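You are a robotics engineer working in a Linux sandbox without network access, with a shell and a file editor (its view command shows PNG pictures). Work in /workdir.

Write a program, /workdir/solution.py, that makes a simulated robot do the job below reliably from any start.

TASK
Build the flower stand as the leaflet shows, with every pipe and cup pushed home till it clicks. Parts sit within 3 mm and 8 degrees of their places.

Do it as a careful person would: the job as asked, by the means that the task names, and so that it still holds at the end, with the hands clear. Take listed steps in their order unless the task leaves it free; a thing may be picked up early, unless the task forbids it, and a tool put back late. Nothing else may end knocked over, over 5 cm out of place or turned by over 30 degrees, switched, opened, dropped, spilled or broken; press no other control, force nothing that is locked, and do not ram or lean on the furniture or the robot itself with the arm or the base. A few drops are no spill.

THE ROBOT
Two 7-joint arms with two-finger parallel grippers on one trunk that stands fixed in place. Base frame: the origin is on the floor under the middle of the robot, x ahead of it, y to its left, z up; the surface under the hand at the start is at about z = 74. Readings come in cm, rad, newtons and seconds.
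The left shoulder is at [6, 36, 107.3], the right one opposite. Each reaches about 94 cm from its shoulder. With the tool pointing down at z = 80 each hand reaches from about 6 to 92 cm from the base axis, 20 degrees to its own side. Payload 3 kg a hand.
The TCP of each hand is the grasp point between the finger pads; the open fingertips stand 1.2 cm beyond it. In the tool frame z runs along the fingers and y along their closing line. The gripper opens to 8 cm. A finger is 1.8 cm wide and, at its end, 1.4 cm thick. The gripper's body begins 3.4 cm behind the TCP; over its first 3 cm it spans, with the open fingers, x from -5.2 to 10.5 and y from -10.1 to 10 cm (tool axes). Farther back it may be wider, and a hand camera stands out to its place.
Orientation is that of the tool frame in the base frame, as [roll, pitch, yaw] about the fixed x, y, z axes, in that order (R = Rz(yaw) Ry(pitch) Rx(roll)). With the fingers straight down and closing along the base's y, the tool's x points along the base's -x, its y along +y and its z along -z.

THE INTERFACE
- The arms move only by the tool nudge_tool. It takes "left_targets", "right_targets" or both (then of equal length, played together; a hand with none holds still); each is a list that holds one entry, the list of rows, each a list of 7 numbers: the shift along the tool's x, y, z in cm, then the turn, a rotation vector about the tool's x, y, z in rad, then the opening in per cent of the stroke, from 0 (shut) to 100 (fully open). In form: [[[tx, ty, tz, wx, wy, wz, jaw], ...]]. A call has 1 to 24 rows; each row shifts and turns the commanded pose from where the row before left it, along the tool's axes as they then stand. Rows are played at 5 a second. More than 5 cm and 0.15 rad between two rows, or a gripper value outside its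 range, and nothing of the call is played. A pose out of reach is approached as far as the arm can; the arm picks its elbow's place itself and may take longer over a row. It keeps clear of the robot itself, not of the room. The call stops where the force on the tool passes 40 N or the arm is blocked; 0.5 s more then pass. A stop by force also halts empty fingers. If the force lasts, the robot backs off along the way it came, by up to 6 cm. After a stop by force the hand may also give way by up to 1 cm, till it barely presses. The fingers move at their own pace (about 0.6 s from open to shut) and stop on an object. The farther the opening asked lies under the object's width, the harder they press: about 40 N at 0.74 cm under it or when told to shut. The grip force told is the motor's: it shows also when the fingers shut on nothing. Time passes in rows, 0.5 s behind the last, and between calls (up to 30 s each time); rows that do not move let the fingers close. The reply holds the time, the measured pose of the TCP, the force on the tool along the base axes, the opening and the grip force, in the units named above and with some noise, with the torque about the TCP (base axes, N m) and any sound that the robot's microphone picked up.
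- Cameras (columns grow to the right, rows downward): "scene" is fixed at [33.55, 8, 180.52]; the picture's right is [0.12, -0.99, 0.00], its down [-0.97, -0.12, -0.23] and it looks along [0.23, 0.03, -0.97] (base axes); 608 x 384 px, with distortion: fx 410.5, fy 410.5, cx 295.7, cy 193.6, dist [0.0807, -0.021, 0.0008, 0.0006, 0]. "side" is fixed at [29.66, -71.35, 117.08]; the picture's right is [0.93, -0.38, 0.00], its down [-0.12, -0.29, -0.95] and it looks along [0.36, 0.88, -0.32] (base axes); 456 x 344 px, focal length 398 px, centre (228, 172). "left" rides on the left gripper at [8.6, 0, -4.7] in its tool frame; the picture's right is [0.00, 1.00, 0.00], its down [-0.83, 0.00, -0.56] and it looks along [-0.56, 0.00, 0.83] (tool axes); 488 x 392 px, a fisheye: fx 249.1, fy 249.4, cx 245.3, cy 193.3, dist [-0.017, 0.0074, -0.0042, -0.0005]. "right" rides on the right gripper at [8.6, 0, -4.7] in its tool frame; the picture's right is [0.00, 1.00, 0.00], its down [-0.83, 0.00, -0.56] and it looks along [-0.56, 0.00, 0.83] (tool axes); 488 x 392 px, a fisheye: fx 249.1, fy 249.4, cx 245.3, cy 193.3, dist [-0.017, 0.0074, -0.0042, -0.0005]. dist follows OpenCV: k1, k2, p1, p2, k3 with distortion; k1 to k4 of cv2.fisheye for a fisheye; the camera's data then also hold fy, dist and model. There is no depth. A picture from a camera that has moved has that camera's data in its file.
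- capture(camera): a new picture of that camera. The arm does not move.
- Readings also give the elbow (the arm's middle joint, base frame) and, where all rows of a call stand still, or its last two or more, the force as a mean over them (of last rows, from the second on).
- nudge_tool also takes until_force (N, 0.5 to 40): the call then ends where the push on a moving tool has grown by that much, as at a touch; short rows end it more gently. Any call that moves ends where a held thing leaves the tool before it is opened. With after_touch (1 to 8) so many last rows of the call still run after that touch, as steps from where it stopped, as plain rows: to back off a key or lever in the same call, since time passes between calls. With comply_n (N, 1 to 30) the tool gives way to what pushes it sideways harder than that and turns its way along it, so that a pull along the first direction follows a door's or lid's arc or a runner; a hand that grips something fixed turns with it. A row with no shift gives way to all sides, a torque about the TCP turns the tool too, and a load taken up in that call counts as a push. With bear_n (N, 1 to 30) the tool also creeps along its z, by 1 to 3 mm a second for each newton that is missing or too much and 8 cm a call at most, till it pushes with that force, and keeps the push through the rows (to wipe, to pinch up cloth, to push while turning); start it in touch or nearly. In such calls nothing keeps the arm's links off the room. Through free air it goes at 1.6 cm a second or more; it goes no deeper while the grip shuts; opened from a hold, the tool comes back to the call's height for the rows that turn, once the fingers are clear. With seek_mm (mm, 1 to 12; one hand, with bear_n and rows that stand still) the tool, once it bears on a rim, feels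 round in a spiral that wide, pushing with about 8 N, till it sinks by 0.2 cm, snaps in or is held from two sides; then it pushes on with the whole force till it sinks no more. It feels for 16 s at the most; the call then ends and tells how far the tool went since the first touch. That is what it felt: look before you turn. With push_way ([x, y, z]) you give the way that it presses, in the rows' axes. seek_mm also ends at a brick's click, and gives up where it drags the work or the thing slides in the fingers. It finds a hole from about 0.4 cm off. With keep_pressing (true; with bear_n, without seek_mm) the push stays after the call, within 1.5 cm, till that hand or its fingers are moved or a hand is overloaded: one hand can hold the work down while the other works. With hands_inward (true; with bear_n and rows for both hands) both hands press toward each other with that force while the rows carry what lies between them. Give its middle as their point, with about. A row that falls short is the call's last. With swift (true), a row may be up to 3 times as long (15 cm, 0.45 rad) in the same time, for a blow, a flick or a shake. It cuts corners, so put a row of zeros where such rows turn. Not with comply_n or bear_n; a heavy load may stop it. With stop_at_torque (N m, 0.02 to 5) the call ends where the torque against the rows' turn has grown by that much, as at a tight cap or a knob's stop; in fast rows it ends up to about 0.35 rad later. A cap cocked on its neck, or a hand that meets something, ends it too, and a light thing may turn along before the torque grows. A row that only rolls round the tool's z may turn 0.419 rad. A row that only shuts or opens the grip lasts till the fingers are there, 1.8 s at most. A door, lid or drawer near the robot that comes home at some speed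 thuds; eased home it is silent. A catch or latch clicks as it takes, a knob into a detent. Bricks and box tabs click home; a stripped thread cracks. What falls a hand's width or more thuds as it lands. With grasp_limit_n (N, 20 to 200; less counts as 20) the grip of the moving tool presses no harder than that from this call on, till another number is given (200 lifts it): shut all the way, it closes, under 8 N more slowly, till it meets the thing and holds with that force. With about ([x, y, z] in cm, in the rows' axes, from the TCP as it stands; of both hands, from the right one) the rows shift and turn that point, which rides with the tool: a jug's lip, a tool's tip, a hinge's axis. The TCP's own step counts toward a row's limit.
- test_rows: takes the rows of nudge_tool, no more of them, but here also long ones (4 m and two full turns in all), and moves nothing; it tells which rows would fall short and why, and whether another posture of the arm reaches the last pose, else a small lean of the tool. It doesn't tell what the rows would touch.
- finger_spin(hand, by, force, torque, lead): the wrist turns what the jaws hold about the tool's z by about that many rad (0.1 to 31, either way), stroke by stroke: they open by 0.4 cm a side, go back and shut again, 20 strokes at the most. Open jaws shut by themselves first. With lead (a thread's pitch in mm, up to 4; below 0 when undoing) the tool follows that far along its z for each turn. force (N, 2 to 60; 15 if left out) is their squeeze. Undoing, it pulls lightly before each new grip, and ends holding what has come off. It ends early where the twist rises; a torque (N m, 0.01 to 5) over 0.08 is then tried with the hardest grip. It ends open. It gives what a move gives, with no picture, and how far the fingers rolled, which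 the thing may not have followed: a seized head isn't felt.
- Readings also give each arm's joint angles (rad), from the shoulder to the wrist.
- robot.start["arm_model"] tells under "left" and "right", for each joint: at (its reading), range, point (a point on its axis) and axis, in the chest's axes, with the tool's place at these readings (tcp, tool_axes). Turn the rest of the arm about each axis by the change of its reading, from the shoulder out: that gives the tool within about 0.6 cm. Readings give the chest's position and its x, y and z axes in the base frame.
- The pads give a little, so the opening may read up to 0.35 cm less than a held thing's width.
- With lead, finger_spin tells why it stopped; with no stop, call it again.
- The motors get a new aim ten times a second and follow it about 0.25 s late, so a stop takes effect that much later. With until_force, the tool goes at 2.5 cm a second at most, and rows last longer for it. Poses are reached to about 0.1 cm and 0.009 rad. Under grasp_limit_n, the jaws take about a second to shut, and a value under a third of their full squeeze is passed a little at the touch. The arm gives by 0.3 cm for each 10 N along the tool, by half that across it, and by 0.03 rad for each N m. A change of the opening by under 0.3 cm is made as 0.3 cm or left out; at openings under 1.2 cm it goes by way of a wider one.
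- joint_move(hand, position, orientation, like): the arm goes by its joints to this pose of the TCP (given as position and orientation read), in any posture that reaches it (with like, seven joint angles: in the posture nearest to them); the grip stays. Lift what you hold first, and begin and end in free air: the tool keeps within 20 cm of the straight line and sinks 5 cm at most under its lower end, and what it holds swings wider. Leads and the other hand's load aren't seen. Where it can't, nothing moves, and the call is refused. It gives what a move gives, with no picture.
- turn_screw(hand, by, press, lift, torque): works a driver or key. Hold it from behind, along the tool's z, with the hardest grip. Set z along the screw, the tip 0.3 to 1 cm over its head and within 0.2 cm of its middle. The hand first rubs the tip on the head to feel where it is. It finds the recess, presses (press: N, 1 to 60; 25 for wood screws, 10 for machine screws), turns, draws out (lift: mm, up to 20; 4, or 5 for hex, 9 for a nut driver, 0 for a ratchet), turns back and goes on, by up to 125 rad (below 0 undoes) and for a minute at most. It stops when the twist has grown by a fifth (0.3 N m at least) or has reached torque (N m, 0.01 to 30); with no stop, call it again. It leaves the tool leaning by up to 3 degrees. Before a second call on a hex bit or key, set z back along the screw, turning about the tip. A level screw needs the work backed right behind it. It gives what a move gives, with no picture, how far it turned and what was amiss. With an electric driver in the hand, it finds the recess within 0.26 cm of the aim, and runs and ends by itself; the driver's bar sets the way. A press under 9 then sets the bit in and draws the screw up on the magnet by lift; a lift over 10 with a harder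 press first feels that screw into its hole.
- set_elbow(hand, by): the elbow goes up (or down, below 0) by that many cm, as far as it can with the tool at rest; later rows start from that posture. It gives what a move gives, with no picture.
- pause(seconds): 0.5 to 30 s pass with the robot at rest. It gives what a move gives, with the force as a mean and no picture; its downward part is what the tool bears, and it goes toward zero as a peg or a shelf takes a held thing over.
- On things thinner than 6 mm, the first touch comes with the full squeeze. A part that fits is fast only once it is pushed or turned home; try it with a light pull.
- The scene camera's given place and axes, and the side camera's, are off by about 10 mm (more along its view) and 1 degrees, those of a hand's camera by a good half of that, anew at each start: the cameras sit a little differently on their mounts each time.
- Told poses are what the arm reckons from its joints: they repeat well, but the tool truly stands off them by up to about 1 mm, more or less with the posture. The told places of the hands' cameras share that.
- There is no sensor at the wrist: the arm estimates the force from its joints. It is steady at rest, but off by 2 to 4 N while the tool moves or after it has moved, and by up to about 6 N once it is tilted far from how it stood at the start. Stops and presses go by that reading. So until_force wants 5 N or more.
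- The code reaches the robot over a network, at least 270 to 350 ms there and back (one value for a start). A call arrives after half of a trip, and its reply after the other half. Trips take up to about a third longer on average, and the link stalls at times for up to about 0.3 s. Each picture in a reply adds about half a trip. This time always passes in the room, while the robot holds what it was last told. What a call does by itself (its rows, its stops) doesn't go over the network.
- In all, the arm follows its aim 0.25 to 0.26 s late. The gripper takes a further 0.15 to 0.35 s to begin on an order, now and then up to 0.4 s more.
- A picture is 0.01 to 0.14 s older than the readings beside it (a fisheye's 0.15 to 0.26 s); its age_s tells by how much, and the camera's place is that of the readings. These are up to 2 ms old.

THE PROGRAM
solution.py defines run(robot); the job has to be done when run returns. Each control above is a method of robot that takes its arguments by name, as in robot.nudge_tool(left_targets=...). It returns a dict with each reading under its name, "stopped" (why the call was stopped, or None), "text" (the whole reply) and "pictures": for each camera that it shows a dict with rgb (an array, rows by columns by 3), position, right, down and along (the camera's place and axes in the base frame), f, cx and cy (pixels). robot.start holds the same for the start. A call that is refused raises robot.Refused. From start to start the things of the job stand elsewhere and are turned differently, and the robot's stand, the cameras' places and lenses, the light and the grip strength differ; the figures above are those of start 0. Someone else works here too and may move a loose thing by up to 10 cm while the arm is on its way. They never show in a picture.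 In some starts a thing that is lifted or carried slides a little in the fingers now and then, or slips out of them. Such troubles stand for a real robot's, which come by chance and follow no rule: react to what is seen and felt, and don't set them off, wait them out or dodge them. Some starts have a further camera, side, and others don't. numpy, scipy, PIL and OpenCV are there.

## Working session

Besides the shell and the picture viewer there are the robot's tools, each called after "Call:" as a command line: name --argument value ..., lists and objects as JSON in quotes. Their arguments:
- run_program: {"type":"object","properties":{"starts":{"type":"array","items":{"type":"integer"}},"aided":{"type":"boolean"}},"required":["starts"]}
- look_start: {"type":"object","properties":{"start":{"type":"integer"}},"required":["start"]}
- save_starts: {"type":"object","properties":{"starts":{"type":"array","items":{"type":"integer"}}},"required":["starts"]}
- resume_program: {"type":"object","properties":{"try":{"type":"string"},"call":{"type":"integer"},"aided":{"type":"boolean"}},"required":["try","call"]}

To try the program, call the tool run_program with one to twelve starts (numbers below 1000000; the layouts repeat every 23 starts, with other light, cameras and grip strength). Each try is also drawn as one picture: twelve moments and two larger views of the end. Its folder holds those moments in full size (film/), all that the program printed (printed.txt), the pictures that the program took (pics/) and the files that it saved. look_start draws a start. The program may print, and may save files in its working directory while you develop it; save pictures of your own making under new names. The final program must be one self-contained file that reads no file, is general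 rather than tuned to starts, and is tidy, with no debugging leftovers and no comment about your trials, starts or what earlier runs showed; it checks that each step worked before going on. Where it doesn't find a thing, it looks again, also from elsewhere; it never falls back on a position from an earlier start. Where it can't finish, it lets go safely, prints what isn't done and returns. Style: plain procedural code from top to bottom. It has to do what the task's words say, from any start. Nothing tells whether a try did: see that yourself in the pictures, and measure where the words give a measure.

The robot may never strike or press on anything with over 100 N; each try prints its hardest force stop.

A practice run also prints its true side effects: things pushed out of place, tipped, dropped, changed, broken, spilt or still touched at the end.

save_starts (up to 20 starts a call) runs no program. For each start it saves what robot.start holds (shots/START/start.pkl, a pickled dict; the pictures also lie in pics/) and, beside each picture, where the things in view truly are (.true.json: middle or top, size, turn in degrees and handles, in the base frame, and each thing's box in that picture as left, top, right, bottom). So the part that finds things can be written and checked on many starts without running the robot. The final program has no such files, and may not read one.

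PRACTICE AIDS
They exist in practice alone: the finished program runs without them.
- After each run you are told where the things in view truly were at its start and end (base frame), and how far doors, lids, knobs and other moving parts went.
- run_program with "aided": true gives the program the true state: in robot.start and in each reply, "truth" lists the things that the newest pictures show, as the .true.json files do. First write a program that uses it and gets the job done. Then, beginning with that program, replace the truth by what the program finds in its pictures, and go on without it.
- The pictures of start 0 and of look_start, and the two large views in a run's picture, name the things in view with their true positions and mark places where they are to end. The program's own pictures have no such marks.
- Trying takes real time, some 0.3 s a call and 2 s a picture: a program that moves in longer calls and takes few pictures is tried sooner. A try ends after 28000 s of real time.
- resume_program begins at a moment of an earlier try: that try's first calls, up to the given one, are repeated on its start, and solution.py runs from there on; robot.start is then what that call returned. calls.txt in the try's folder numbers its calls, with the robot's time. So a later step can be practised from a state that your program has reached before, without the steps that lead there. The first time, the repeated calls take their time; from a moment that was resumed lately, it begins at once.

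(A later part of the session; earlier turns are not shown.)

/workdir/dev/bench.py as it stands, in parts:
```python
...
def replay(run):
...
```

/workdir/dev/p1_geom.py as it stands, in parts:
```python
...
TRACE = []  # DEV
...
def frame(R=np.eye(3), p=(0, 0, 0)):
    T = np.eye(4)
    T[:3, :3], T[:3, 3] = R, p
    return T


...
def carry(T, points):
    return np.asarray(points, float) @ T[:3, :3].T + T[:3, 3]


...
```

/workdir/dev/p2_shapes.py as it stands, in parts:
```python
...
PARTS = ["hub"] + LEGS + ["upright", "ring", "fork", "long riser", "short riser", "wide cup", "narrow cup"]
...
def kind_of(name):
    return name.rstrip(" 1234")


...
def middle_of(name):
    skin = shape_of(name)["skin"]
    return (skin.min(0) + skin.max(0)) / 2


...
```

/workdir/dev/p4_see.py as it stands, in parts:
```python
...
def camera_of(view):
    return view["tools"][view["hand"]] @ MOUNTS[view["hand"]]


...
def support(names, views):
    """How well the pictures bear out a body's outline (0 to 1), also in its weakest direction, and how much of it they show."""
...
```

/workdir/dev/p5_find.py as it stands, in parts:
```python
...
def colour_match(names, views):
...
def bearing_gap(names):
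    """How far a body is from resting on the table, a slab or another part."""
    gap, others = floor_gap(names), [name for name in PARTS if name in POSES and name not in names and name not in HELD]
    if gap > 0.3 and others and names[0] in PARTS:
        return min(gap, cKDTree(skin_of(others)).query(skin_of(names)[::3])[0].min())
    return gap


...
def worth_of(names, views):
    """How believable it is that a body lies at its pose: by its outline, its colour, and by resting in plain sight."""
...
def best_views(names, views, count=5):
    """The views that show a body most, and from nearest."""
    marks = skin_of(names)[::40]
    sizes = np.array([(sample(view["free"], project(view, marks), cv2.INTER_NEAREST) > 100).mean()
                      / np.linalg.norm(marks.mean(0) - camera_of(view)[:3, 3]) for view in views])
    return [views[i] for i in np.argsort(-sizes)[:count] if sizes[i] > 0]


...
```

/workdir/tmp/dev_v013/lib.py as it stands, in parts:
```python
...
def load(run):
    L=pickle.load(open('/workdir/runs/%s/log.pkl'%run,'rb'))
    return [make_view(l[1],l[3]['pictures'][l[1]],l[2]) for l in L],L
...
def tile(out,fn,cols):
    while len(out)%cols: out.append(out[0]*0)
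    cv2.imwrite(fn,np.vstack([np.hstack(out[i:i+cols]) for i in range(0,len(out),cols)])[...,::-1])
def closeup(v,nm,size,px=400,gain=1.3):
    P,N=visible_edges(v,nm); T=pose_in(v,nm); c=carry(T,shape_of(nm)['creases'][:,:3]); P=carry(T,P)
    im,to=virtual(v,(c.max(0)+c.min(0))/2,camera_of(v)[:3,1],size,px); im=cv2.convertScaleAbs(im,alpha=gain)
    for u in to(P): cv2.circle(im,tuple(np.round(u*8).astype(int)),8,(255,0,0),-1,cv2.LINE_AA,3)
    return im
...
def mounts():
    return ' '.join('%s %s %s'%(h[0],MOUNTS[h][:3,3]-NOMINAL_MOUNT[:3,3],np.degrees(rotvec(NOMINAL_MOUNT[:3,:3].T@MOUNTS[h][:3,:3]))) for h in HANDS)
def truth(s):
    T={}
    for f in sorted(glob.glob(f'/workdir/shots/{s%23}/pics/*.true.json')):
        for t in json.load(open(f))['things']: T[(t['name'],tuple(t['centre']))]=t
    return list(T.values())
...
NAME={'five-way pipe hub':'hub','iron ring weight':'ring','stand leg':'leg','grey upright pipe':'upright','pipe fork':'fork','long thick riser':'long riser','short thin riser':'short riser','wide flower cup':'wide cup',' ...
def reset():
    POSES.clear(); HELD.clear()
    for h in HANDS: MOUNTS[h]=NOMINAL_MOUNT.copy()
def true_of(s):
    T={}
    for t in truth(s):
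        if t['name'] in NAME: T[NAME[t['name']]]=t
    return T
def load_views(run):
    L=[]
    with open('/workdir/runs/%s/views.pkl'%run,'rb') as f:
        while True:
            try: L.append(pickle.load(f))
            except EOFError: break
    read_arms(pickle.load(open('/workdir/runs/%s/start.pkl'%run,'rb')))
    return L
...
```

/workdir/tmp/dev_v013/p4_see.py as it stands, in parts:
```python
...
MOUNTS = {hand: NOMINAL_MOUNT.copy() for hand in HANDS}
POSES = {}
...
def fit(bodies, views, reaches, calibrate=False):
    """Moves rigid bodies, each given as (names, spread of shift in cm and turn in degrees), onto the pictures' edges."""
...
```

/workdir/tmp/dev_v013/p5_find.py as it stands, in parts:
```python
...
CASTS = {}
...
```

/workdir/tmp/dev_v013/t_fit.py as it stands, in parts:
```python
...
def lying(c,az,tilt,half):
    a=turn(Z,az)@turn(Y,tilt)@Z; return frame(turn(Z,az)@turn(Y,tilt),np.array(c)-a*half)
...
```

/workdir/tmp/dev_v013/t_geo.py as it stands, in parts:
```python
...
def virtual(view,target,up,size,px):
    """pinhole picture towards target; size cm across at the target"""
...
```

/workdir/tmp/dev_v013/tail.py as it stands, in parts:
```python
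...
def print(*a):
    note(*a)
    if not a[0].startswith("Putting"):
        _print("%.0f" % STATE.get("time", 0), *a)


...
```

```bash
cd /workdir; sed -n 231,480p dev/p8_job.py; cat dev/bench.py; cat dev/lib.py
```

```text
def put_down(robot, plan, name):
    hand = plan["hand"]
    carry_to(robot, hand, shifted(plan["goal"] @ inverse(POSES[name]), HOVER * Z))
    check_hold(hand, name, look(robot, hand))
    touched = move(robot, hand, shifted(plan["goal"] @ inverse(POSES[name]), 0.6 * Z), 0.5, 10)
    require(not touched or (placed(name) - plan["goal"])[2, 3] < 1.5, "the %s met something on its way down" % name)
    require(touched or advance(robot, hand, -Z, 1.4, 0.12, 5), "nothing bears the %s" % name)
    let_go(robot, hand, plan["opening"])


def sight_seat(hand, name, views):
    """Measures the held part and the part that is to take it in the same pictures."""
    parent = JOINTS[kind_of(name)][0]
    check_hold(hand, name, views[-1])
    before = seat_of(name)  # DEV
    if support(BUILT, views)[1] > 40:
        share = track(BUILT, views, [0.3, 0.3, 0.3, 3, 3, 3] if "hub" in HELD else [0.4, 0.4, 0.12, 0.3, 0.3, 1.5], ROLLED[:8])
        if parent != "hub":
            fit([([parent], [0.1, 0.1, 0.08, 0.4, 0.4, 0.7])], views, [3, 2, 2, 2])
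        note("seat", name, share, support([parent], views), seat_of(name)[:3, 3], seat_of(name)[:3, 3] - before[:3, 3])  # DEV
        require(share > 0.3, "the stand is not where it was")


def push_home(robot, hand, name, free):
    """Pushes a part that is in its socket, harder each time, till it clicks."""
    way = -seat_of(name)[:3, 2]
    for force in (22, 28, 34):
        if not STATE["clicks"]:
            advance(robot, hand, way, 2.2, 0.1, max(5, force - push_on(hand, way, free)))
            note("push", name, push_on(hand, way, free), STATE["clicks"])  # DEV
    ease_off(robot, hand, way, free)


def leave_in_seat(robot, plan, name):
    """Lets go of a part in its seat, from now on a part of the stand."""
    seat, pose = seat_of(name), placed(name)
    let_go(robot, plan["hand"], plan["opening"])
    POSES[name] = frame(align(pose[:3, 2], seat[:3, 2]) @ pose[:3, :3], seat[:3, 3])
    if "hub" in HELD:
        take_hold(HELD["hub"], [name])
    count_in(name)


def insert(robot, plan, name):
    """Brings the held part to its seat, feels it in, pushes it home and lets go."""
    hand, depth, spin = plan["hand"], JOINTS[kind_of(name)][2], inverse(seat_of(name)) @ plan["goal"]

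    def tool_at(out, aside=0 * X):
        return seat_of(name) @ frame(p=out * Z + aside) @ spin @ inverse(POSES[name])

    def still_out():
        return carry(inverse(seat_of(name)), placed(name)[:3, 3])[2]

    def aim(out, aside, step):
        room = pose_costs(hand, tool_at(0)[None], STATE[hand + "_gripper_width"], obstacles([name]), least=-0.1)[0][0]
        require(np.isfinite(room), "the %s lies badly in the fingers" % name)
        require(not move(robot, hand, tool_at(out, aside), step, 10), "the %s met something on its way in" % name)

    carry_to(robot, hand, shifted(tool_at(depth + 1), 4 * Z))
    views = [look(robot, hand)]
    sight_seat(hand, name, views)
    aim(depth + 1, 0 * X, 0.5)
    STATE["clicks"], enough = 0, 0.55 if name == "fork" else 1.15
    for aside in [0 * X] + [r * (turn(Z, a) @ X) for r in (0.17, 0.35) for a in (0, 180, 90, 270)]:
        sight_seat(hand, name, views + [look(robot, hand)])
        aim(depth + 0.5, aside, 0.3)
        note("aim", name, carry(inverse(seat_of(name)), placed(name)[:3, 3]), angle(placed(name)[:3, 2], seat_of(name)[:3, 2]))  # DEV
        free = STATE[hand + "_ft_force"]
        for out, step in [(depth - 0.6, 0.11)] + [(out, 0.2) for out in np.arange(0.15, depth - 1, 3.0)[::-1]]:
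            if play(robot, hand, rows_through(hand, [tool_at(out, aside)], step, 1), 7):
                break
        if name == "fork":
            check_hold(hand, name, look(robot, hand))
        note("probe", name, carry(inverse(seat_of(name)), placed(name)[:3, 3]), STATE[hand + "_ft_force"], free)  # DEV
        if still_out() < enough:
            break
        move(robot, hand, shifted(tool(hand), (depth + 1.2 - still_out()) * seat_of(name)[:3, 2]), 0.5)
    require(still_out() < enough, "the %s does not go in" % name)
    del TAKEN_AT[hand]
    if name == "ring":
        advance(robot, hand, -Z, 1.5, 0.12, 6)
    elif name != "fork":
        push_home(robot, hand, name, free)
    leave_in_seat(robot, plan, name)


def press(robot, name):
    """Takes a part that stands loose in its socket anew, the fork by its middle and lined up with the legs, and pushes it home."""
    hold, bracing, pose = "fork collar" if name == "fork" else kind_of(name), "right" if name in LEGS else None, placed(name)
    plan = cheapest(best_plan(hand, name, picks_of(hand, hold, pose, obstacles(arm=bracing)), [pose], obstacles([name], bracing), [])
                    for hand in HANDS if hand != bracing)
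    require(plan, "the %s cannot be taken in its socket" % name)
    hand = plan["hand"]
    if pick(robot, plan, [name]):
        pose, free = placed(name), STATE[hand + "_ft_force"]
        bar = pose[:3, 0] @ placed("hub")[:3, :3]
        askew = (math.degrees(math.atan2(bar[1], bar[0])) + 45) % 90 - 45
        note("askew", askew)  # DEV
        if name == "fork" and abs(askew) > 0.8:
            move(robot, hand, pose @ frame(turn(Z, -askew)) @ inverse(POSES[name]), 0.3)
        push_home(robot, hand, name, free)
        leave_in_seat(robot, plan, name)
        require(not UNCLICKED, "the %s did not click" % name)


def shove(robot, plan, name):
    """Pushes a part a little way with shut fingers, then looks where it has come to lie."""
    hand = plan["hand"]
    hover_over(robot, plan, [name], 4.0)
    set_jaws(robot, hand, 0)
    start = POSES[name] @ plan["grip"]
    if play(robot, hand, rows_through(hand, [shifted(start, 4 * Z), shifted(start, -0.1 * Z)], 0.3, 0.04), 6):
        lift(robot, hand, 0.12)
    advance(robot, hand, plan["way"], plan["distance"] + 0.4, 0.2, 12)
    lift(robot, hand)
    survey(robot)


def put_aside(robot, names):
    """Moves one of these parts, or else a neighbour that hems it in, to where it is in no one's way and easy to take."""
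    tree = cKDTree(skin_of(names))
    others = [name for name in loose_parts() + (BUILT if len(BUILT) == 1 else []) if name not in names]
    gaps = {name: tree.query(skin_of([name])[::5])[0].min() for name in others}
    for name in names + sorted((name for name in others if gaps[name] < 5), key=gaps.get):
        plan = plan_parking(name)
        if plan:
            print("Putting the %s aside." % name)
            if pick(robot, plan, [name]):
                put_down(robot, plan, name)
            return
    plan = plan_shove(names[0])
    require(plan, "the %s cannot be taken" % names[0])
    print("Pushing the %s into the open." % names[0])
    shove(robot, plan, names[0])


def turn_to_site():
    """How many degrees the hub has to turn for its next socket to face the left hand."""
    now, wanted = placed("hub")[:3, 0], SITE["pose"][:3, 0]
    return math.degrees(math.atan2(np.cross(now, wanted)[2], now @ wanted))


def bring_hub(robot):
    goals = [SITE["pose"] @ frame(turn(Z, spin)) for spin in ((0, -90, 90, 180) if len(BUILT) == 1 else (0, -45, -90))]
    plan = cheapest(best_plan(hand, "hub", picks_of(hand, "hub", POSES["hub"], obstacles()), goals, obstacles(BUILT), sweep(HOVER * Z))
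                    for hand in HANDS)
    if plan is None:
        require(len(BUILT) == 1, "the stand cannot be brought back")
        put_aside(robot, ["hub"])
    elif pick(robot, plan, body_of("hub")):
        put_down(robot, plan, "hub")


def fit_leg(robot, name):
    """The right hand turns the next free socket toward the left hand and backs the hub while that one pushes a leg in."""
    if len(BUILT) == 1:
        POSES["hub"] = POSES["hub"] @ frame(turn(Z, 90 * round(turn_to_site() / 90)))
    brace = best_plan("right", "hub", picks_of("right", "hub side", POSES["hub"], obstacles()), [shifted(SITE["pose"], RAISED * Z)],
                      obstacles(BUILT), sweep(HOVER * Z))
    require(brace, "the hub cannot be held")
    if not pick(robot, brace, body_of("hub")):
        return
    start, degrees = shifted(placed("hub"), RAISED * Z), turn_to_site()
    way = [frame(turn(Z, degrees * t) @ start[:3, :3], start[:3, 3] + t * (SITE["pose"] - start)[:3, 3] * [1, 1, 0]) for t in np.linspace(0, 1, 20)]
    play(robot, "right", rows_through("right", [pose @ inverse(POSES["hub"]) for pose in way], 0.6, 0.08) + still("right"))
    if name in UNCLICKED:
        press(robot, name)
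    else:
        plan = plan_fitting(name)
        require(plan, "the left hand cannot bring a leg to the hub")
        if pick(robot, plan, [name]):
            insert(robot, plan, name)
    move(robot, "right", shifted(tool("right"), Z * (start[2, 3] - RAISED - placed("hub")[2, 3])), 0.2)
    let_go(robot, "right", brace["opening"])


def next_step(robot):
    """Does the next thing that the leaflet asks for, or the next thing needed to make room for it."""
    name = unfinished()[0]
    require(name in POSES, "the %s is not in sight" % name)
    if name in LEGS:
        blocking = [part for part in loose_parts() if in_the_way(part)]
        if blocking:
            put_aside(robot, sorted(blocking, key=lambda part: -skin_of([part])[:, 2].max()))
        elif math.dist(POSES["hub"][:3, 3], SITE["pose"][:3, 3]) > 2.5 or len(BUILT) > 1 and not -20 < turn_to_site() < 110:
            bring_hub(robot)
        elif not UNCLICKED and np.isinf(could_fit(name, POSES[name])):
            put_aside(robot, [name])
        else:
            fit_leg(robot, name)
    elif UNCLICKED:
        press(robot, name)
    else:
        plan = plan_fitting(name)
        if plan is None:
            put_aside(robot, [name])
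        elif pick(robot, plan, [name]):
            insert(robot, plan, name)


def free_hands(robot):
    """Puts what a hand still holds back where it came from, or else straight down, and lifts the hands clear."""
    for hand in HANDS:
        if load_of(hand):
            play(robot, hand, still(hand) * 3)
        if STATE[hand + "_gripper_width"] < 1.0:
            release(hand)
        elif hand in TAKEN_AT:
            goal = shifted(TAKEN_AT.pop(hand), HOVER * Z)
            lift(robot, hand, 3)
            travel(robot, hand, goal)
        if load_of(hand):
            advance(robot, hand, -Z, tool(hand)[2, 3] - TABLE, 0.25, 6)
        if tool(hand)[2, 3] < 100 or load_of(hand):
            let_go(robot, hand, max(JAWS[hand], STATE[hand + "_gripper_width"] + (1.0 if JAWS[hand] == 0 else 0)))


def unfinished():
    return UNCLICKED + [name for name in PARTS if name not in BUILT]


def run(robot):
    read_arms(robot.start)
    STATE.update(robot.start, clicks=0, setbacks=0)
    lost = True
    for _ in range(MOST_STEPS):
        try:
            if lost and STATE["setbacks"]:
                free_hands(robot)
            if not unfinished() or STATE["setbacks"] > MOST_SETBACKS:
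                for hand in HANDS:
                    park(robot, hand)
                break
            if lost:
                survey(robot)
                lost = False
            else:
                next_step(robot)
        except (RuntimeError, robot.Refused) as trouble:
            print("Setback: %s." % trouble)
            STATE["setbacks"] += 1
            lost = True
            if STATE["setbacks"] > MOST_SETBACKS + 3:
                break
    print("Not done: %s." % ", ".join(unfinished()) if unfinished() else "The flower stand is built.")
# replays the first survey of recorded runs and compares with the true layout
exec(open('/workdir/dev/lib.py').read())
import os
NOTES=[]
def note(*a): NOTES.append(a)
class R: pass
def park(*a): pass
def choose_site(): pass
def replay(run):
    global look_at
    reset(); BUILT[1:]=[]; SITE.clear(); UNCLICKED.clear(); DOUBTED.clear(); NOTES.clear(); TRACE[:]=[('',0,0)]
    if run<'011':
        views,L=load(run); find_board(views); calibrate(views,['board'],[8,6,4,3,2,2]); find_leaflet(views); STATE['clicks']=0; find_things(views)
        calibrate(views,[n for n in POSES if n!='leaflet'],[3,2,2,2]); return views
    L=load_views(run); r=R(); r.start=pickle.load(open('/workdir/runs/%s/start.pkl'%run,'rb')); STATE.update(r.start,clicks=0,setbacks=0)
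    it=iter(L); used=[]
    def look_at(*a): used.append(view_of(next(it))); return used[-1]
    survey(r); return used
def compare(s):
    out=[]; T=[(NAME[t['name']],t) for t in truth(s) if t['name'] in NAME]
    W={a[1]:a[2] for a in NOTES if a[0]=='found'}; worst=(0,'')
    for n in PARTS+['block']:
        ts=[t for k,t in T if k==kind_of(n)]
        if not ts: out.append(n+':?'); continue
        worst=max([worst]+[(w,n) for k,w,P in TRACE if k==n and min(math.dist(t['centre'],carry(P,middle_of(n))) for t in ts)>3.5])
        if n not in POSES: out.append('%s:MISSING(%.2f)'%(n,W.get(n,0))); continue
        m=carry(POSES[n],middle_of(n)); t=min(ts,key=lambda t:math.dist(t['centre'],m))
        d=math.dist(t['centre'],m); a=abs(angle(POSES[n][:3,2],Z)-t['tilt'])
        if n=='ring': a=min(a,180-a)
        if d>.45 or a>3.5 or W.get(n,1)<.5: out.append('%s:%.1fcm/%.0fdeg(%.2f)'%(n,d,a,W.get(n,0)))
    return 'false %.2f %s | '%worst+' '.join(out)
if __name__=='__main__':
    for run in sorted(os.listdir('/workdir/runs')):
        if run>='009' and any(re_ in run for re_ in sys.argv[1:]) and (os.path.exists('/workdir/runs/%s/views.pkl'%run) or run<'011'):
            t=time.time()
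            try: replay(run)
            except RuntimeError as e: print(e)
            s=int(run.split('start')[1]); print(run,s%23,'%.0fs'%(time.time()-t),compare(s),flush=True)
import sys,pickle,json,glob,time

for f in sorted(glob.glob('/workdir/dev/p[0-9]_*.py')): exec(compile(open(f).read(),f,'exec'))
np.set_printoptions(precision=2,suppress=True,linewidth=170)
def load(run):
    L=pickle.load(open('/workdir/runs/%s/log.pkl'%run,'rb'))
    return [make_view(l[1],l[3]['pictures'][l[1]],l[2]) for l in L],L
def virtual(view,target,up,size,px):
    c=camera_of(view)[:3,3]; a=unit(target-c); r=unit(np.cross(a,up)); d=np.cross(a,r)
    g=(np.arange(px)-(px-1)/2)*size/px
    im=sample(view['lens']['rgb'].astype(np.float32),project(view,target+g[None,:,None]*r+g[:,None,None]*d),cv2.INTER_CUBIC)
    def to(Q):
        Q=np.asarray(Q)-c; Q=Q/(Q@a)[:,None]*np.linalg.norm(target-c)
        return np.stack([Q@r,Q@d],-1)*px/size+(px-1)/2
    return np.clip(im,0,255).astype(np.uint8),to
def tile(out,fn,cols):
    while len(out)%cols: out.append(out[0]*0)
    cv2.imwrite(fn,np.vstack([np.hstack(out[i:i+cols]) for i in range(0,len(out),cols)])[...,::-1])
def closeup(v,nm,size,px=400,gain=1.3):
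    P,N=visible_edges(v,nm); T=pose_in(v,nm); c=carry(T,shape_of(nm)['creases'][:,:3]); P=carry(T,P)
    im,to=virtual(v,(c.max(0)+c.min(0))/2,camera_of(v)[:3,1],size,px); im=cv2.convertScaleAbs(im,alpha=gain)
    for u in to(P): cv2.circle(im,tuple(np.round(u*8).astype(int)),8,(255,0,0),-1,cv2.LINE_AA,3)
    return im
def overlay(v,scale=1.5,names=None):
    im=cv2.resize(v['lens']['rgb'],None,fx=scale,fy=scale,interpolation=cv2.INTER_CUBIC)
    m=cv2.resize((v['free']<100).astype(np.uint8),im.shape[1::-1]); im[cv2.Canny(m*255,50,100)>0]=(0,0,255)
    for nm in names or POSES:
        P,N=visible_edges(v,nm)
        if len(P):
            for u in project(v,carry(pose_in(v,nm),P)): cv2.circle(im,tuple(np.round(((u+.5)*scale-.5)*8).astype(int)),5,(255,0,0),-1,cv2.LINE_AA,3)
    return im
def lying(c,az,tilt,half):
    R=turn(Z,az)@turn(Y,tilt); return frame(R,np.array(c)-R@Z*half)
def mounts():
    return ' '.join('%s %s %s'%(h[0],MOUNTS[h][:3,3]-NOMINAL_MOUNT[:3,3],np.degrees(rotvec(NOMINAL_MOUNT[:3,:3].T@MOUNTS[h][:3,:3]))) for h in HANDS)
def truth(s):
    T={}
    for f in sorted(glob.glob(f'/workdir/shots/{s%23}/pics/*.true.json')):
        for t in json.load(open(f))['things']: T[(t['name'],tuple(t['centre']))]=t
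    return list(T.values())
RUNS={s:('009' if s<12 else '010')+'_start%d'%s for s in range(23)}
NAME={'five-way pipe hub':'hub','iron ring weight':'ring','stand leg':'leg','grey upright pipe':'upright','pipe fork':'fork','long thick riser':'long riser','short thin riser':'short riser','wide flower cup':'wide cup','narrow flower cup':'narrow cup','drilled wooden block':'block','pipe work board':'board','notched wooden rest':'rest'}
def reset():
    POSES.clear(); HELD.clear()
    for h in HANDS: MOUNTS[h]=NOMINAL_MOUNT.copy()
def true_of(s):
    T={}
    for t in truth(s):
        if t['name'] in NAME: T[NAME[t['name']]]=t
    return T
def load_views(run):
    L=[]
    with open('/workdir/runs/%s/views.pkl'%run,'rb') as f:
        while True:
            try: L.append(pickle.load(f))
            except EOFError: break
    read_arms(pickle.load(open('/workdir/runs/%s/start.pkl'%run,'rb')))
    return L
def restore(l):
    for d,k in ((POSES,'poses'),(HELD,'held'),(MOUNTS,'mounts'),(CASTS,'casts'),(SITE,'site'),(STATE,'state')): d.clear(); d.update(l[k])
    BUILT[:]=l['built']
def view_of(l):
    return make_view(l['hand'],dict(l['picture'],rgb=cv2.imdecode(l['picture']['rgb'],1)),l['state'])
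```

```bash
cd /workdir; ls runs | tail -30; ls tmp | head -80; cat tmp/dump.py; cat dev/mock.py
```

```text
009_start6
009_start7
009_start8
009_start9
010_start12
010_start13
010_start14
010_start15
010_start16
010_start17
010_start18
010_start19
010_start20
010_start21
010_start22
011_start0
011_start2
011_start7
012_start116
012_start118
012_start120
012_start124
012_start126
012_start131
012_start133
012_start137
013_start119
013_start127
013_start135
013_start136
a.png
a.py
a.txt
a1.py
a2.py
a3.py
a4.py
a5.py
a6.py
a7.py
a8.py
b.py
b.txt
b1.txt
b2.txt
cal.pkl
det0.pkl
det1.pkl
det10.pkl
det11.pkl
det12.pkl
det13.pkl
det14.pkl
det15.pkl
det16.pkl
det17.pkl
det18.pkl
det19.pkl
det2.pkl
det20.pkl
det21.pkl
det22.pkl
det3.pkl
det4.pkl
det5.pkl
det6.pkl
det7.pkl
det8.pkl
det9.pkl
dev_v013
dump.py
fing.png
fit.png
fit0.pkl
gt0.pkl
gt1.pkl
gt10.pkl
gt11.pkl
gt12.pkl
gt13.pkl
gt14.pkl
gt15.pkl
gt16.pkl
gt17.pkl
gt18.pkl
gt19.pkl
gt2.pkl
gt20.pkl
gt21.pkl
gt22.pkl
gt3.pkl
gt4.pkl
gt5.pkl
gt6.pkl
gt7.pkl
gt8.pkl
gt9.pkl
hand.png
hand2.png
leaf.png
load.txt
m.png
m1.png
m1.txt
m2.png
m2.txt
mock1.txt
parts.png
rowsa.pkl
rowsb.pkl
__name__='x'
exec(open('/workdir/dev/bench.py').read())
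ROWS=[]
_worth=worth_of
def raw(view,points,normals):
    reach=2; pixel=np.linalg.norm(points-camera_of(view)[:3,3],axis=1)/view["lens"]["f"]
    offsets=np.arange(-5,5.1,.5); start=project(view,points); way=project(view,points+normals*pixel[:,None])-start; tan=way[:,::-1]*[1,-1]
    prof=[sample(view["image"],np.float32(start[:,None]+offsets[:,None]*way[:,None]+k*tan[:,None]),cv2.INTER_CUBIC) for k in (-1.5,0,1.5)]
    return np.float16(np.stack(prof,1)),pixel
def worth_of(names,views):
    w=_worth(names,views); n=names[0]
    if w>.2 and n in ('upright','fork','long riser','short riser','hub'):
        P0=POSES[n]
        if not any(r['run']==run and r['name']==n and np.abs(carry(r['pose'],[[0,0,0],[0,0,7.]])-carry(P0,[[0,0,0],[0,0,7.]])).max()<.35 and r['worth']>w for r in ROWS[-60:]):
            V=[]
            for v in views:
                P,N=visible_edges(v,n)
                if len(P): N=N[::2]@P0[:3,:3].T; pr,px=raw(v,carry(P0,P[::2]),N); V.append((np.float16(N),pr,np.float16(px),v['grain']))
            sh=support(names,views)[0]; cm=colour_match(names,views)
            ROWS.append(dict(run=run,name=n,pose=P0,worth=w,share=sh,colour=cm,rest=w/sh/(.5+.5*cm),V=V))
    return w
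for run in sorted(os.listdir('/workdir/runs')):
    if run>='009' and any(r in run for r in sys.argv[2:]):
        t=time.time(); replay(run); s=int(run.split('start')[1]); print(run,s%23,'%.0fs'%(time.time()-t),compare(s),flush=True)
pickle.dump(ROWS,open('/workdir/tmp/rows%s.pkl'%sys.argv[1],'wb'))
# kinematic stand-in for the robot: checks plans and logic on the true layouts, without pictures
exec(open('/workdir/dev/lib.py').read())
cv2.setNumThreads(1)
MOST_SETBACKS=2
def note(*a): pass
class Mock:
    class Refused(Exception): pass
    def __init__(s,n):
        s.start=pickle.load(open('/workdir/shots/%d/start.pkl'%n,'rb')); read_arms(s.start); s.t=0; s.calls=0; s.worst=9
        s.q={h:np.array(s.start[h+'_joint angles']) for h in HANDS}; s.T={h:tool_pose(s.start,h) for h in HANDS}; s.w={h:8. for h in HANDS}
    def reply(s,stopped=None,text=''):
        r=dict(stopped=stopped,text=text,time=s.t)
        for h in HANDS: r.update({h+'_position':s.T[h][:3,3].copy(),h+'_orientation':Rotation.from_matrix(s.T[h][:3,:3]).as_euler('xyz'),h+'_joint angles':s.q[h],h+'_gripper_width':s.w[h],h+'_ft_force':[0,0,0]})
        return r
    def nudge_tool(s,until_force=None,**kw):
        (k,(rows,)),=kw.items(); h=k[:-8]; assert len(rows)<=24; s.calls+=1; s.t+=.85
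        for r in rows:
            assert np.linalg.norm(r[:3])<=5 and np.linalg.norm(r[3:6])<=.15 and 0<=r[6]<=100,r
            s.t+=max(.2,np.linalg.norm(r[:3])/2.5 if until_force else 0)
            s.T[h]=s.T[h]@twist(np.array(r[:6])); q,ok=solve_joints(h,s.T[h][None],s.q[h]); s.q[h]=q[0]
            if not ok[0]: print('   !! out of reach',h,s.T[h][:3,3],q[0])
            s.w[h]=r[6]*.08 if r[6]>0 else s.width[h]
            if (until_force==5 or until_force==6 and len(rows)==13) and np.linalg.norm(r[:3])>0: return s.reply('as was asked') 
            if until_force and until_force>15: return s.reply('as was asked','heard: snap')
        return s.reply()
    def test_rows(s,**kw):
        (k,(rows,)),=kw.items(); assert len(rows)<=24; s.t+=.35; return dict(text='ok')
def look(robot,hand): robot.t+=1; return None
def confirm(names,views): pass
def check_hold(*a): pass
def sight_seat(*a): pass
_pick=pick
def pick(robot,plan,names):
    robot.width=dict(getattr(robot,'width',{}),**{plan['hand']:plan['width']-.12}); P=placed(names[0])@plan['grip']; G=plan['goal']@plan['grip']
    if VERB: print('  %3.0fs %-11s %s cost %.1f open %.1f  pick %s tilt %.0f  goal %s tilt %.0f'%(robot.t,names[0],plan['hand'][0],plan['cost'],plan['opening']-plan['width'],P[:3,3].round(0),angle(P[:3,2],-Z),G[:3,3].round(0),angle(G[:3,2],-Z)))
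    SUM.append('%s%s%.1f'%(names[0][:2],'.' if plan['hand']=='left' else ':',plan['cost']) if names[0] not in LEGS[1:] and not (names[0]=='hub' and len(BUILT)>1) else ''); return _pick(robot,plan,names)
_put=put_down
def put_down(robot,plan,name): _put(robot,plan,name); POSES[name]=plan['goal']; SUM.append('>')
_shove=shove
def shove(robot,plan,name): robot.width=dict(getattr(robot,'width',{}),**{plan['hand']:0}); _shove(robot,plan,name); POSES[name]=shifted(POSES[name],plan['distance']*plan['way']); SUM.append('shove %s %.1f %.1f'%(plan['way'],plan['distance'],plan['cost']))
def survey(robot):
    if not SITE: choose_site(); SUM.append('site %s %.0f |'%((SITE['pose'][:2,3]-POSES['board'][:2,3]).round(0),angle(SITE['pose'][:3,0],X)))
def prepare(n):
    reset(); views,L=load(RUNS[n]); P,M,C=pickle.load(open('/workdir/tmp/gt%d.pkl'%n,'rb')); POSES.update(P); MOUNTS.update(M); CASTS.update(C)
    if POSES['board'][0,0]<0: POSES['board']=POSES['board']@frame(turn(Z,180))
    for v in views: v['free']=free_range(v)
    find_leaflet(views); find_bare_table(views)
    for k in PARTS: POSES[k]=shifted(POSES[k],-Z*floor_gap([k]))
    BUILT[1:]=[]; SITE.clear(); UNCLICKED.clear(); JAWS.update(left=8.,right=8.)
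if __name__=='__main__':
  VERB='-v' in sys.argv
  for n in [int(a) for a in sys.argv[1:] if a.isdigit()]:
    prepare(n); SUM=[]; t0=time.time(); m=Mock(n); _print=print
    if not VERB: print=lambda *a: SUM.append('[%s]'%a[0]) if not a[0].startswith(('Putting','The fl')) else None
    run(m); print=_print
    print(n,'cpu %.0f robot %.0f calls %d'%(time.time()-t0,m.t,m.calls),' '.join(x for x in SUM if x),flush=True)
def draw(fn,extra=()):
    im=np.full((560,900,3),255,np.uint8); c=POSES['board'][:3,3]
    def px(P): return np.int32(np.stack([450-(P[:,1]-c[1])*6.5,300-(P[:,0]-c[0])*6.5],1))
    if BARE:
        g=np.argwhere(BARE['room']>2)*.5+BARE['low']
        for u in px(g): cv2.circle(im,tuple(u),2,(235,235,235),-1)
    for k in POSES:
        P=carry(placed(k),shape_of(k)['skin']); col=(0,120,200) if k in FIXTURES else (200,0,0) if k in BUILT else (0,0,0) if k not in HELD else (0,0,255)
        for u in px(P): cv2.circle(im,tuple(u),1,col,-1)
        if k not in BUILT and k not in LEGS: cv2.putText(im,k,tuple(px(P.mean(0)[None])[0]+[15,0]),0,.4,(0,120,0),1)
    cv2.imwrite(fn,im); return im
```

```bash
cd /workdir; rm -f tmp/rowsa.pkl tmp/rowsb.pkl; export OMP_NUM_THREADS=1 OPENBLAS_NUM_THREADS=1; (python3 dev/mock.py 0 1 2 3 4 5 6 7 8 9 10 11 12 13 14 15 16 17 18 19 20 21 22 > tmp/mock2.txt 2>&1 &) ; cat > tmp/u.py <<'E'
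__name__='x'
exec(open('/workdir/dev/bench.py').read())
import copy
for run,c in (('012_start118',[52.4,-25.5,75.7]),('012_start133',[58.1,-20.7,75.8])):
    views=replay(run)
    pickle.dump((views,dict(POSES),dict(MOUNTS),dict(CASTS),[t for t in TRACE if t[0]=='upright']),open('/workdir/tmp/u_%s.pkl'%run,'wb'))
    for k,w,P in sorted([t for t in TRACE if t[0]=='upright'],key=lambda t:-t[1])[:25]:
        print(run,'%.2f'%w,carry(P,middle_of('upright')),P[:3,2], 'd=%.1f'%math.dist(c,carry(P,middle_of('upright'))))
E
python3 tmp/u.py
```

```text
I do not see the upright.
012_start118 0.27 [ 89.09 -19.65  75.57] [-0.02  0.97  0.23] d=37.2
012_start118 0.24 [ 89.25 -19.8   75.61] [0.02 0.98 0.21] d=37.3
012_start118 0.23 [ 89.04 -19.63  75.54] [0.01 0.97 0.23] d=37.1
012_start118 0.23 [ 88.22 -21.05  76.42] [-0.43 -0.85  0.31] d=36.1
012_start118 0.22 [ 89.1  -18.47  75.9 ] [-0.06  0.98  0.17] d=37.4
012_start118 0.22 [ 88.21 -21.27  75.86] [-0.43 -0.89  0.13] d=36.1
012_start118 0.22 [ 87.84 -21.14  76.67] [-0.56 -0.75  0.35] d=35.7
012_start118 0.22 [ 87.71 -21.18  76.81] [-0.54 -0.75  0.39] d=35.6
012_start118 0.22 [ 53.75 -26.5   76.1 ] [0.95 0.17 0.25] d=1.7
012_start118 0.21 [ 53.81 -26.51  75.44] [-0.97 -0.23  0.01] d=1.8
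012_start118 0.21 [ 89.04 -19.73  75.92] [0.01 1.   0.03] d=37.1
012_start118 0.21 [ 89.28 -19.65  75.67] [ 0.08 -1.   -0.03] d=37.3
012_start118 0.20 [ 89.28 -19.91  75.67] [ 0.13  0.99 -0.09] d=37.3
012_start118 0.20 [ 87.01 -20.73  77.48] [-0.63 -0.6   0.5 ] d=35.0
012_start118 0.19 [ 88.12 -21.07  76.74] [ 0.24  0.96 -0.13] d=36.0
012_start118 0.19 [ 89.2  -19.71  75.74] [ 0.02 -1.    0.03] d=37.3
012_start118 0.19 [ 53.88 -26.59  76.14] [0.96 0.21 0.18] d=1.9
012_start118 0.19 [ 89.23 -19.68  75.71] [-0.02 -1.    0.09] d=37.3
012_start118 0.19 [ 53.71 -26.57  75.7 ] [-0.96 -0.28  0.06] d=1.7
012_start118 0.19 [ 53.66 -26.46  76.28] [ 0.99  0.1  -0.1 ] d=1.7
012_start118 0.19 [ 87.93 -23.22  76.38] [-0.29 -0.94  0.15] d=35.6
012_start118 0.19 [ 52.43 -25.    75.46] [ 0.98 -0.19  0.07] d=0.6
012_start118 0.17 [ 61.22 -38.06  75.27] [ 1.    0.06 -0.01] d=15.4
012_start118 0.17 [ 88.5  -21.35  75.35] [-0.46 -0.88  0.1 ] d=36.3
012_start118 0.17 [ 88.07 -21.68  76.74] [ 0.45  0.83 -0.32] d=35.9
I do not see the upright.
012_start133 0.25 [ 58.44 -20.82  76.37] [-0.83 -0.54  0.11] d=0.7
012_start133 0.25 [ 58.31 -20.82  76.34] [0.81 0.58 0.1 ] d=0.6
012_start133 0.25 [ 58.36 -21.    76.19] [0.78 0.61 0.13] d=0.6
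012_start133 0.24 [ 58.63 -20.67  76.26] [-0.83 -0.55  0.08] d=0.7
012_start133 0.24 [ 58.33 -20.76  76.22] [-0.81 -0.58  0.07] d=0.5
012_start133 0.23 [ 58.38 -20.95  75.99] [-0.76 -0.64  0.06] d=0.4
012_start133 0.23 [ 58.38 -20.96  75.99] [-0.76 -0.64  0.06] d=0.4
012_start133 0.22 [ 58.35 -20.85  76.43] [0.82 0.56 0.12] d=0.7
012_start133 0.22 [ 58.49 -20.98  77.09] [-0.77 -0.51 -0.39] d=1.4
012_start133 0.20 [88.25 68.45 75.09] [1.   0.01 0.07] d=94.1
012_start133 0.20 [88.31 68.48 75.07] [1.   0.01 0.06] d=94.2
012_start133 0.20 [ 58.69 -19.57  76.17] [0.93 0.31 0.21] d=1.3
012_start133 0.20 [87.51 68.46 75.07] [1.   0.03 0.05] d=93.9
012_start133 0.19 [ 58.6  -20.25  76.44] [ 0.83  0.55 -0.02] d=0.9
012_start133 0.19 [86.63 68.44 75.08] [1.   0.06 0.02] d=93.6
012_start133 0.19 [85.63 67.68 77.72] [ 0.58  0.75 -0.33] d=92.6
012_start133 0.18 [ 58.63 -20.26  76.37] [0.83 0.56 0.01] d=0.9
012_start133 0.18 [87.07 68.18 75.22] [-0.99 -0.07  0.08] d=93.5
012_start133 0.18 [86.89 68.1  75.37] [-1.   -0.05  0.08] d=93.4
012_start133 0.17 [87.06 68.34 75.16] [-1.    0.    0.04] d=93.6
012_start133 0.17 [ 58.85 -20.26  76.5 ] [-0.9  -0.43 -0.06] d=1.1
012_start133 0.16 [ 57.92 -21.14  76.12] [0.68 0.7  0.21] d=0.6
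012_start133 0.16 [99.95 30.25 76.2 ] [-0.07 -0.99  0.14] d=65.9
012_start133 0.16 [ 58.3  -21.46  77.15] [0.84 0.41 0.35] d=1.6
012_start133 0.16 [99.35 28.36 76.  ] [ 0.37  0.9  -0.22] d=64.1
```

```bash
cd /workdir; export OMP_NUM_THREADS=1 OPENBLAS_NUM_THREADS=1; cat > tmp/u2.py <<'E'
__name__='x'
exec(open('/workdir/dev/bench.py').read())
out=[]
for run,c,s in (('012_start118',[52.4,-25.5,75.7],3),('012_start133',[58.1,-20.7,75.8],18)):
    load_views(run)
    views,P,M,C,T=pickle.load(open('/workdir/tmp/u_%s.pkl'%run,'rb')); reset(); POSES.update(P); MOUNTS.update(M); CASTS.update(C)
    print(true_of(s)['upright'])
    POSES['upright']=frame(p=np.array(c)-4.65*Z)
    for v in best_views(['upright'],views,5):
        im,to=virtual(v,np.array(c),X,16,320); out.append(im)
tile(out,'/workdir/tmp/a.png',5)
E
python3 tmp/u2.py
```

```text
{'name': 'grey upright pipe', 'centre': [52.4, -25.5, 75.7], 'size': [2.7, 2.7, 9.3], 'yaw': 131.0, 'tilt': 78, 'foot_top_z': [73.2, 78.2], 'box': [292, 153, 324, 173]}
{'name': 'grey upright pipe', 'centre': [58.1, -20.7, 75.8], 'size': [2.7, 2.7, 9.3], 'yaw': 129.0, 'tilt': 96, 'foot_top_z': [73.6, 78.0], 'box': [283, 142, 314, 153]}
```

View /workdir/tmp/a.png

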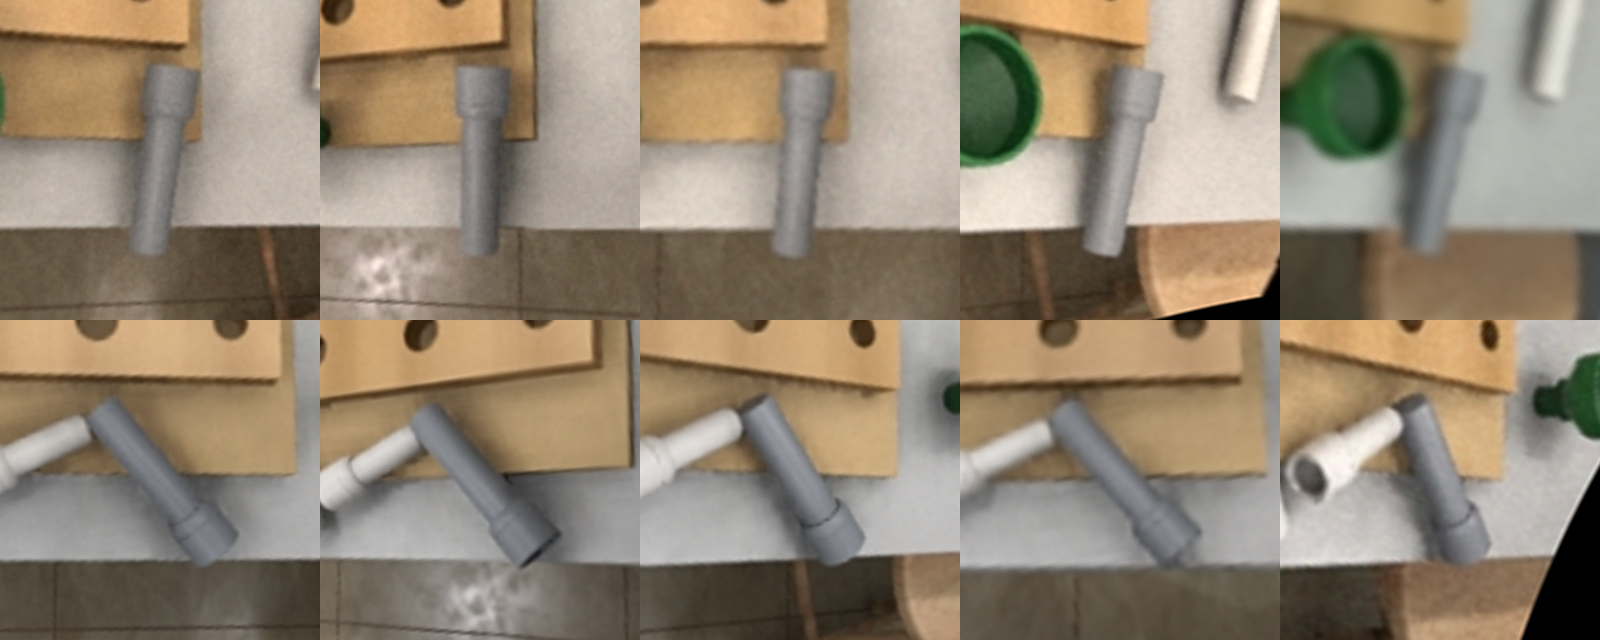

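```bash
cd /workdir; export OMP_NUM_THREADS=1 OPENBLAS_NUM_THREADS=1; cat > tmp/u2.py <<'E'
__name__='x'
exec(open('/workdir/dev/bench.py').read())
out=[]
for run,c,s,az,tl in (('012_start118',[52.4,-25.5,75.7],3,-4,78),('012_start133',[58.1,-20.7,75.8],18,215,96)):
    load_views(run)
    views,P,M,C,T=pickle.load(open('/workdir/tmp/u_%s.pkl'%run,'rb')); reset(); POSES.update(P); MOUNTS.update(M); CASTS.update(C)
    print(mounts())
    POSES['upright']=lying(c,az,tl,4.65)
    close=best_views(['upright'],views,5)
    print([ (v['hand'],camera_of(v)[:3,3]) for v in close])
    print('true',worth_of(['upright'],close),support(['upright'],close),colour_match(['upright'],close))
    fit([(['upright'],[1,1,.4,8,8,15])],close,[5,4,3,3,2,2,2,2])
    print('fit',worth_of(['upright'],close),support(['upright'],close),colour_match(['upright'],close),carry(POSES['upright'],middle_of('upright')),POSES['upright'][:3,2],bearing_gap(['upright']))
    print([np.round(support(['upright'],[v]),2) for v in close])
    for v in close: out.append(closeup(v,'upright',14,320,1.0))
    for n in PARTS:
        if n in POSES:
            cl=best_views([n],views); t=min([t for t in truth(s) if NAME.get(t['name'])==kind_of(n)],key=lambda t:math.dist(t['centre'],carry(POSES[n],middle_of(n))))
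            print('  ',n,'%.2f'%worth_of([n],cl),[round(support([n],[v])[0],2) for v in cl],carry(POSES[n],middle_of(n))-t['centre'])
tile(out,'/workdir/tmp/a.png',5)
E
python3 tmp/u2.py; cat tmp/mock2.txt
```

```text
l [ 0.16  0.16 -0.07] [-0.67 -0.15 -0.22] r [-1.01 -0.17  0.18] [-0.94 -0.41  0.11]
[('right', array([ 50.06, -18.38, 103.65])), ('right', array([ 49.86, -34.97, 103.49])), ('right', array([ 50.74,  -2.4 , 103.6 ])), ('right', array([ 49.36, -24.67, 116.85])), ('left', array([ 50.48,  15.94, 103.74]))]
true 0.349730521440506 (0.4815892724662505, 550) 0.45240158
fit 0.39038029313087463 (0.5346095180540331, 549) 0.46043152 [ 52.34 -25.53  75.62] [ 0.97 -0.09  0.21] -0.25995558884260106
[array([  0.47, 104.  ]), array([  0.59, 105.  ]), array([  0.36, 105.  ]), array([  0.62, 131.  ]), array([  0.38, 104.  ])]
   hub 0.56 [0.64, 0.56, 0.55, 0.58, 0.53] [-0.02 -0.04  0.01]
   leg 1 0.74 [0.68, 0.7, 0.77, 0.76, 0.75] [-0.02  0.01 -0.12]
   leg 2 0.72 [0.72, 0.8, 0.64, 0.71, 0.72] [-0.03  0.   -0.11]
   leg 3 0.70 [0.72, 0.79, 0.75, 0.55, 0.66] [-0.02 -0.   -0.11]
   leg 4 0.65 [0.7, 0.73, 0.75, 0.46, 0.75] [-0.01  0.   -0.11]
   upright 0.39 [0.47, 0.59, 0.36, 0.62, 0.38] [-0.06 -0.03 -0.08]
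   ring 0.79 [0.79, 0.8, 0.75, 0.78, 0.73] [-0.01 -0.03 -0.08]
   fork 0.54 [0.61, 0.56, 0.5, 0.47, 0.48] [ 0.01 -0.13 -0.03]
   long riser 0.48 [0.65, 0.47, 0.41, 0.59, 0.35] [-0.09 -0.   -0.12]
   short riser 0.38 [0.43, 0.45, 0.37, 0.37, 0.35] [ 0.13 -0.06  0.31]
   wide cup 0.63 [0.58, 0.7, 0.6, 0.62, 0.56] [-0.03  0.01 -0.14]
   narrow cup 0.75 [0.7, 0.77, 0.75, 0.71, 0.8] [-0.06 -0.02 -0.06]
l [ 0.34  0.76 -0.8 ] [-0.25 -0.08 -0.69] r [-0.15 -0.09 -0.41] [-0.1  0.5  0.3]
[('right', array([ 55.64, -18.62, 103.8 ])), ('right', array([ 55.3 , -35.58, 103.81])), ('right', array([ 56.36,  -2.54, 103.71])), ('right', array([ 48.62, -24.7 , 117.57])), ('left', array([ 55.47,  15.7 , 103.71]))]
true 0.28720974922180176 (0.365669178733663, 590) 0.57087207
fit 0.4175121486186981 (0.5420867207971795, 585) 0.5403889 [ 58.09 -20.69  75.81] [-0.75 -0.65 -0.11] -0.020894482728706976
[array([  0.54, 107.  ]), array([  0.64, 132.  ]), array([  0.36, 110.  ]), array([  0.46, 131.  ]), array([  0.42, 105.  ])]
   hub 0.56 [0.66, 0.47, 0.57, 0.57, 0.58] [-0.01 -0.04  0.04]
   leg 1 0.74 [0.73, 0.66, 0.74, 0.76, 0.82] [-0.01 -0.03 -0.08]
   leg 2 0.72 [0.66, 0.81, 0.61, 0.75, 0.76] [-0.02 -0.02 -0.08]
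   leg 3 0.71 [0.69, 0.73, 0.76, 0.72, 0.7] [-0.02 -0.03 -0.07]
   leg 4 0.63 [0.66, 0.67, 0.71, 0.51, 0.76] [-0.07 -0.04 -0.03]
   upright 0.42 [0.54, 0.64, 0.36, 0.46, 0.42] [-0.01  0.01  0.01]
   ring 0.81 [0.75, 0.8, 0.78, 0.8, 0.8] [-0.05 -0.04 -0.03]
   fork 0.58 [0.63, 0.51, 0.58, 0.47, 0.51] [-0.01  0.03  0.02]
   long riser 0.54 [0.71, 0.57, 0.56, 0.44, 0.39] [-0.03 -0.03 -0.  ]
   short riser 0.62 [0.68, 0.68, 0.47, 0.64, 0.49] [ 0.03 -0.04  0.08]
   wide cup 0.72 [0.69, 0.69, 0.92, 0.66, 0.61] [ 0.03  0.02 -0.03]
   narrow cup 0.72 [0.74, 0.75, 0.57, 0.77, 0.69] [-0.05 -0.06 -0.03]
0 cpu 64 robot 707 calls 237 site [-0. -0.] 90 | wi:0.9 > na:1.4 > up.4.2 > lo.3.0 > ri.3.6 > hu.0.3 > hu:1.0 le.0.7 up:1.9 ri.1.6 fo:0.6 fo.0.5 lo.1.0 sh:0.7 wi.0.4 na:0.7
1 cpu 52 robot 634 calls 215 site [4. 0.] 90 | up:3.5 > ri.3.4 > hu.0.3 > hu:1.0 le.0.7 up:1.6 ri.1.6 fo:0.3 fo.0.5 lo:2.6 > lo:0.9 sh:1.2 wi:0.4 na:1.1
```

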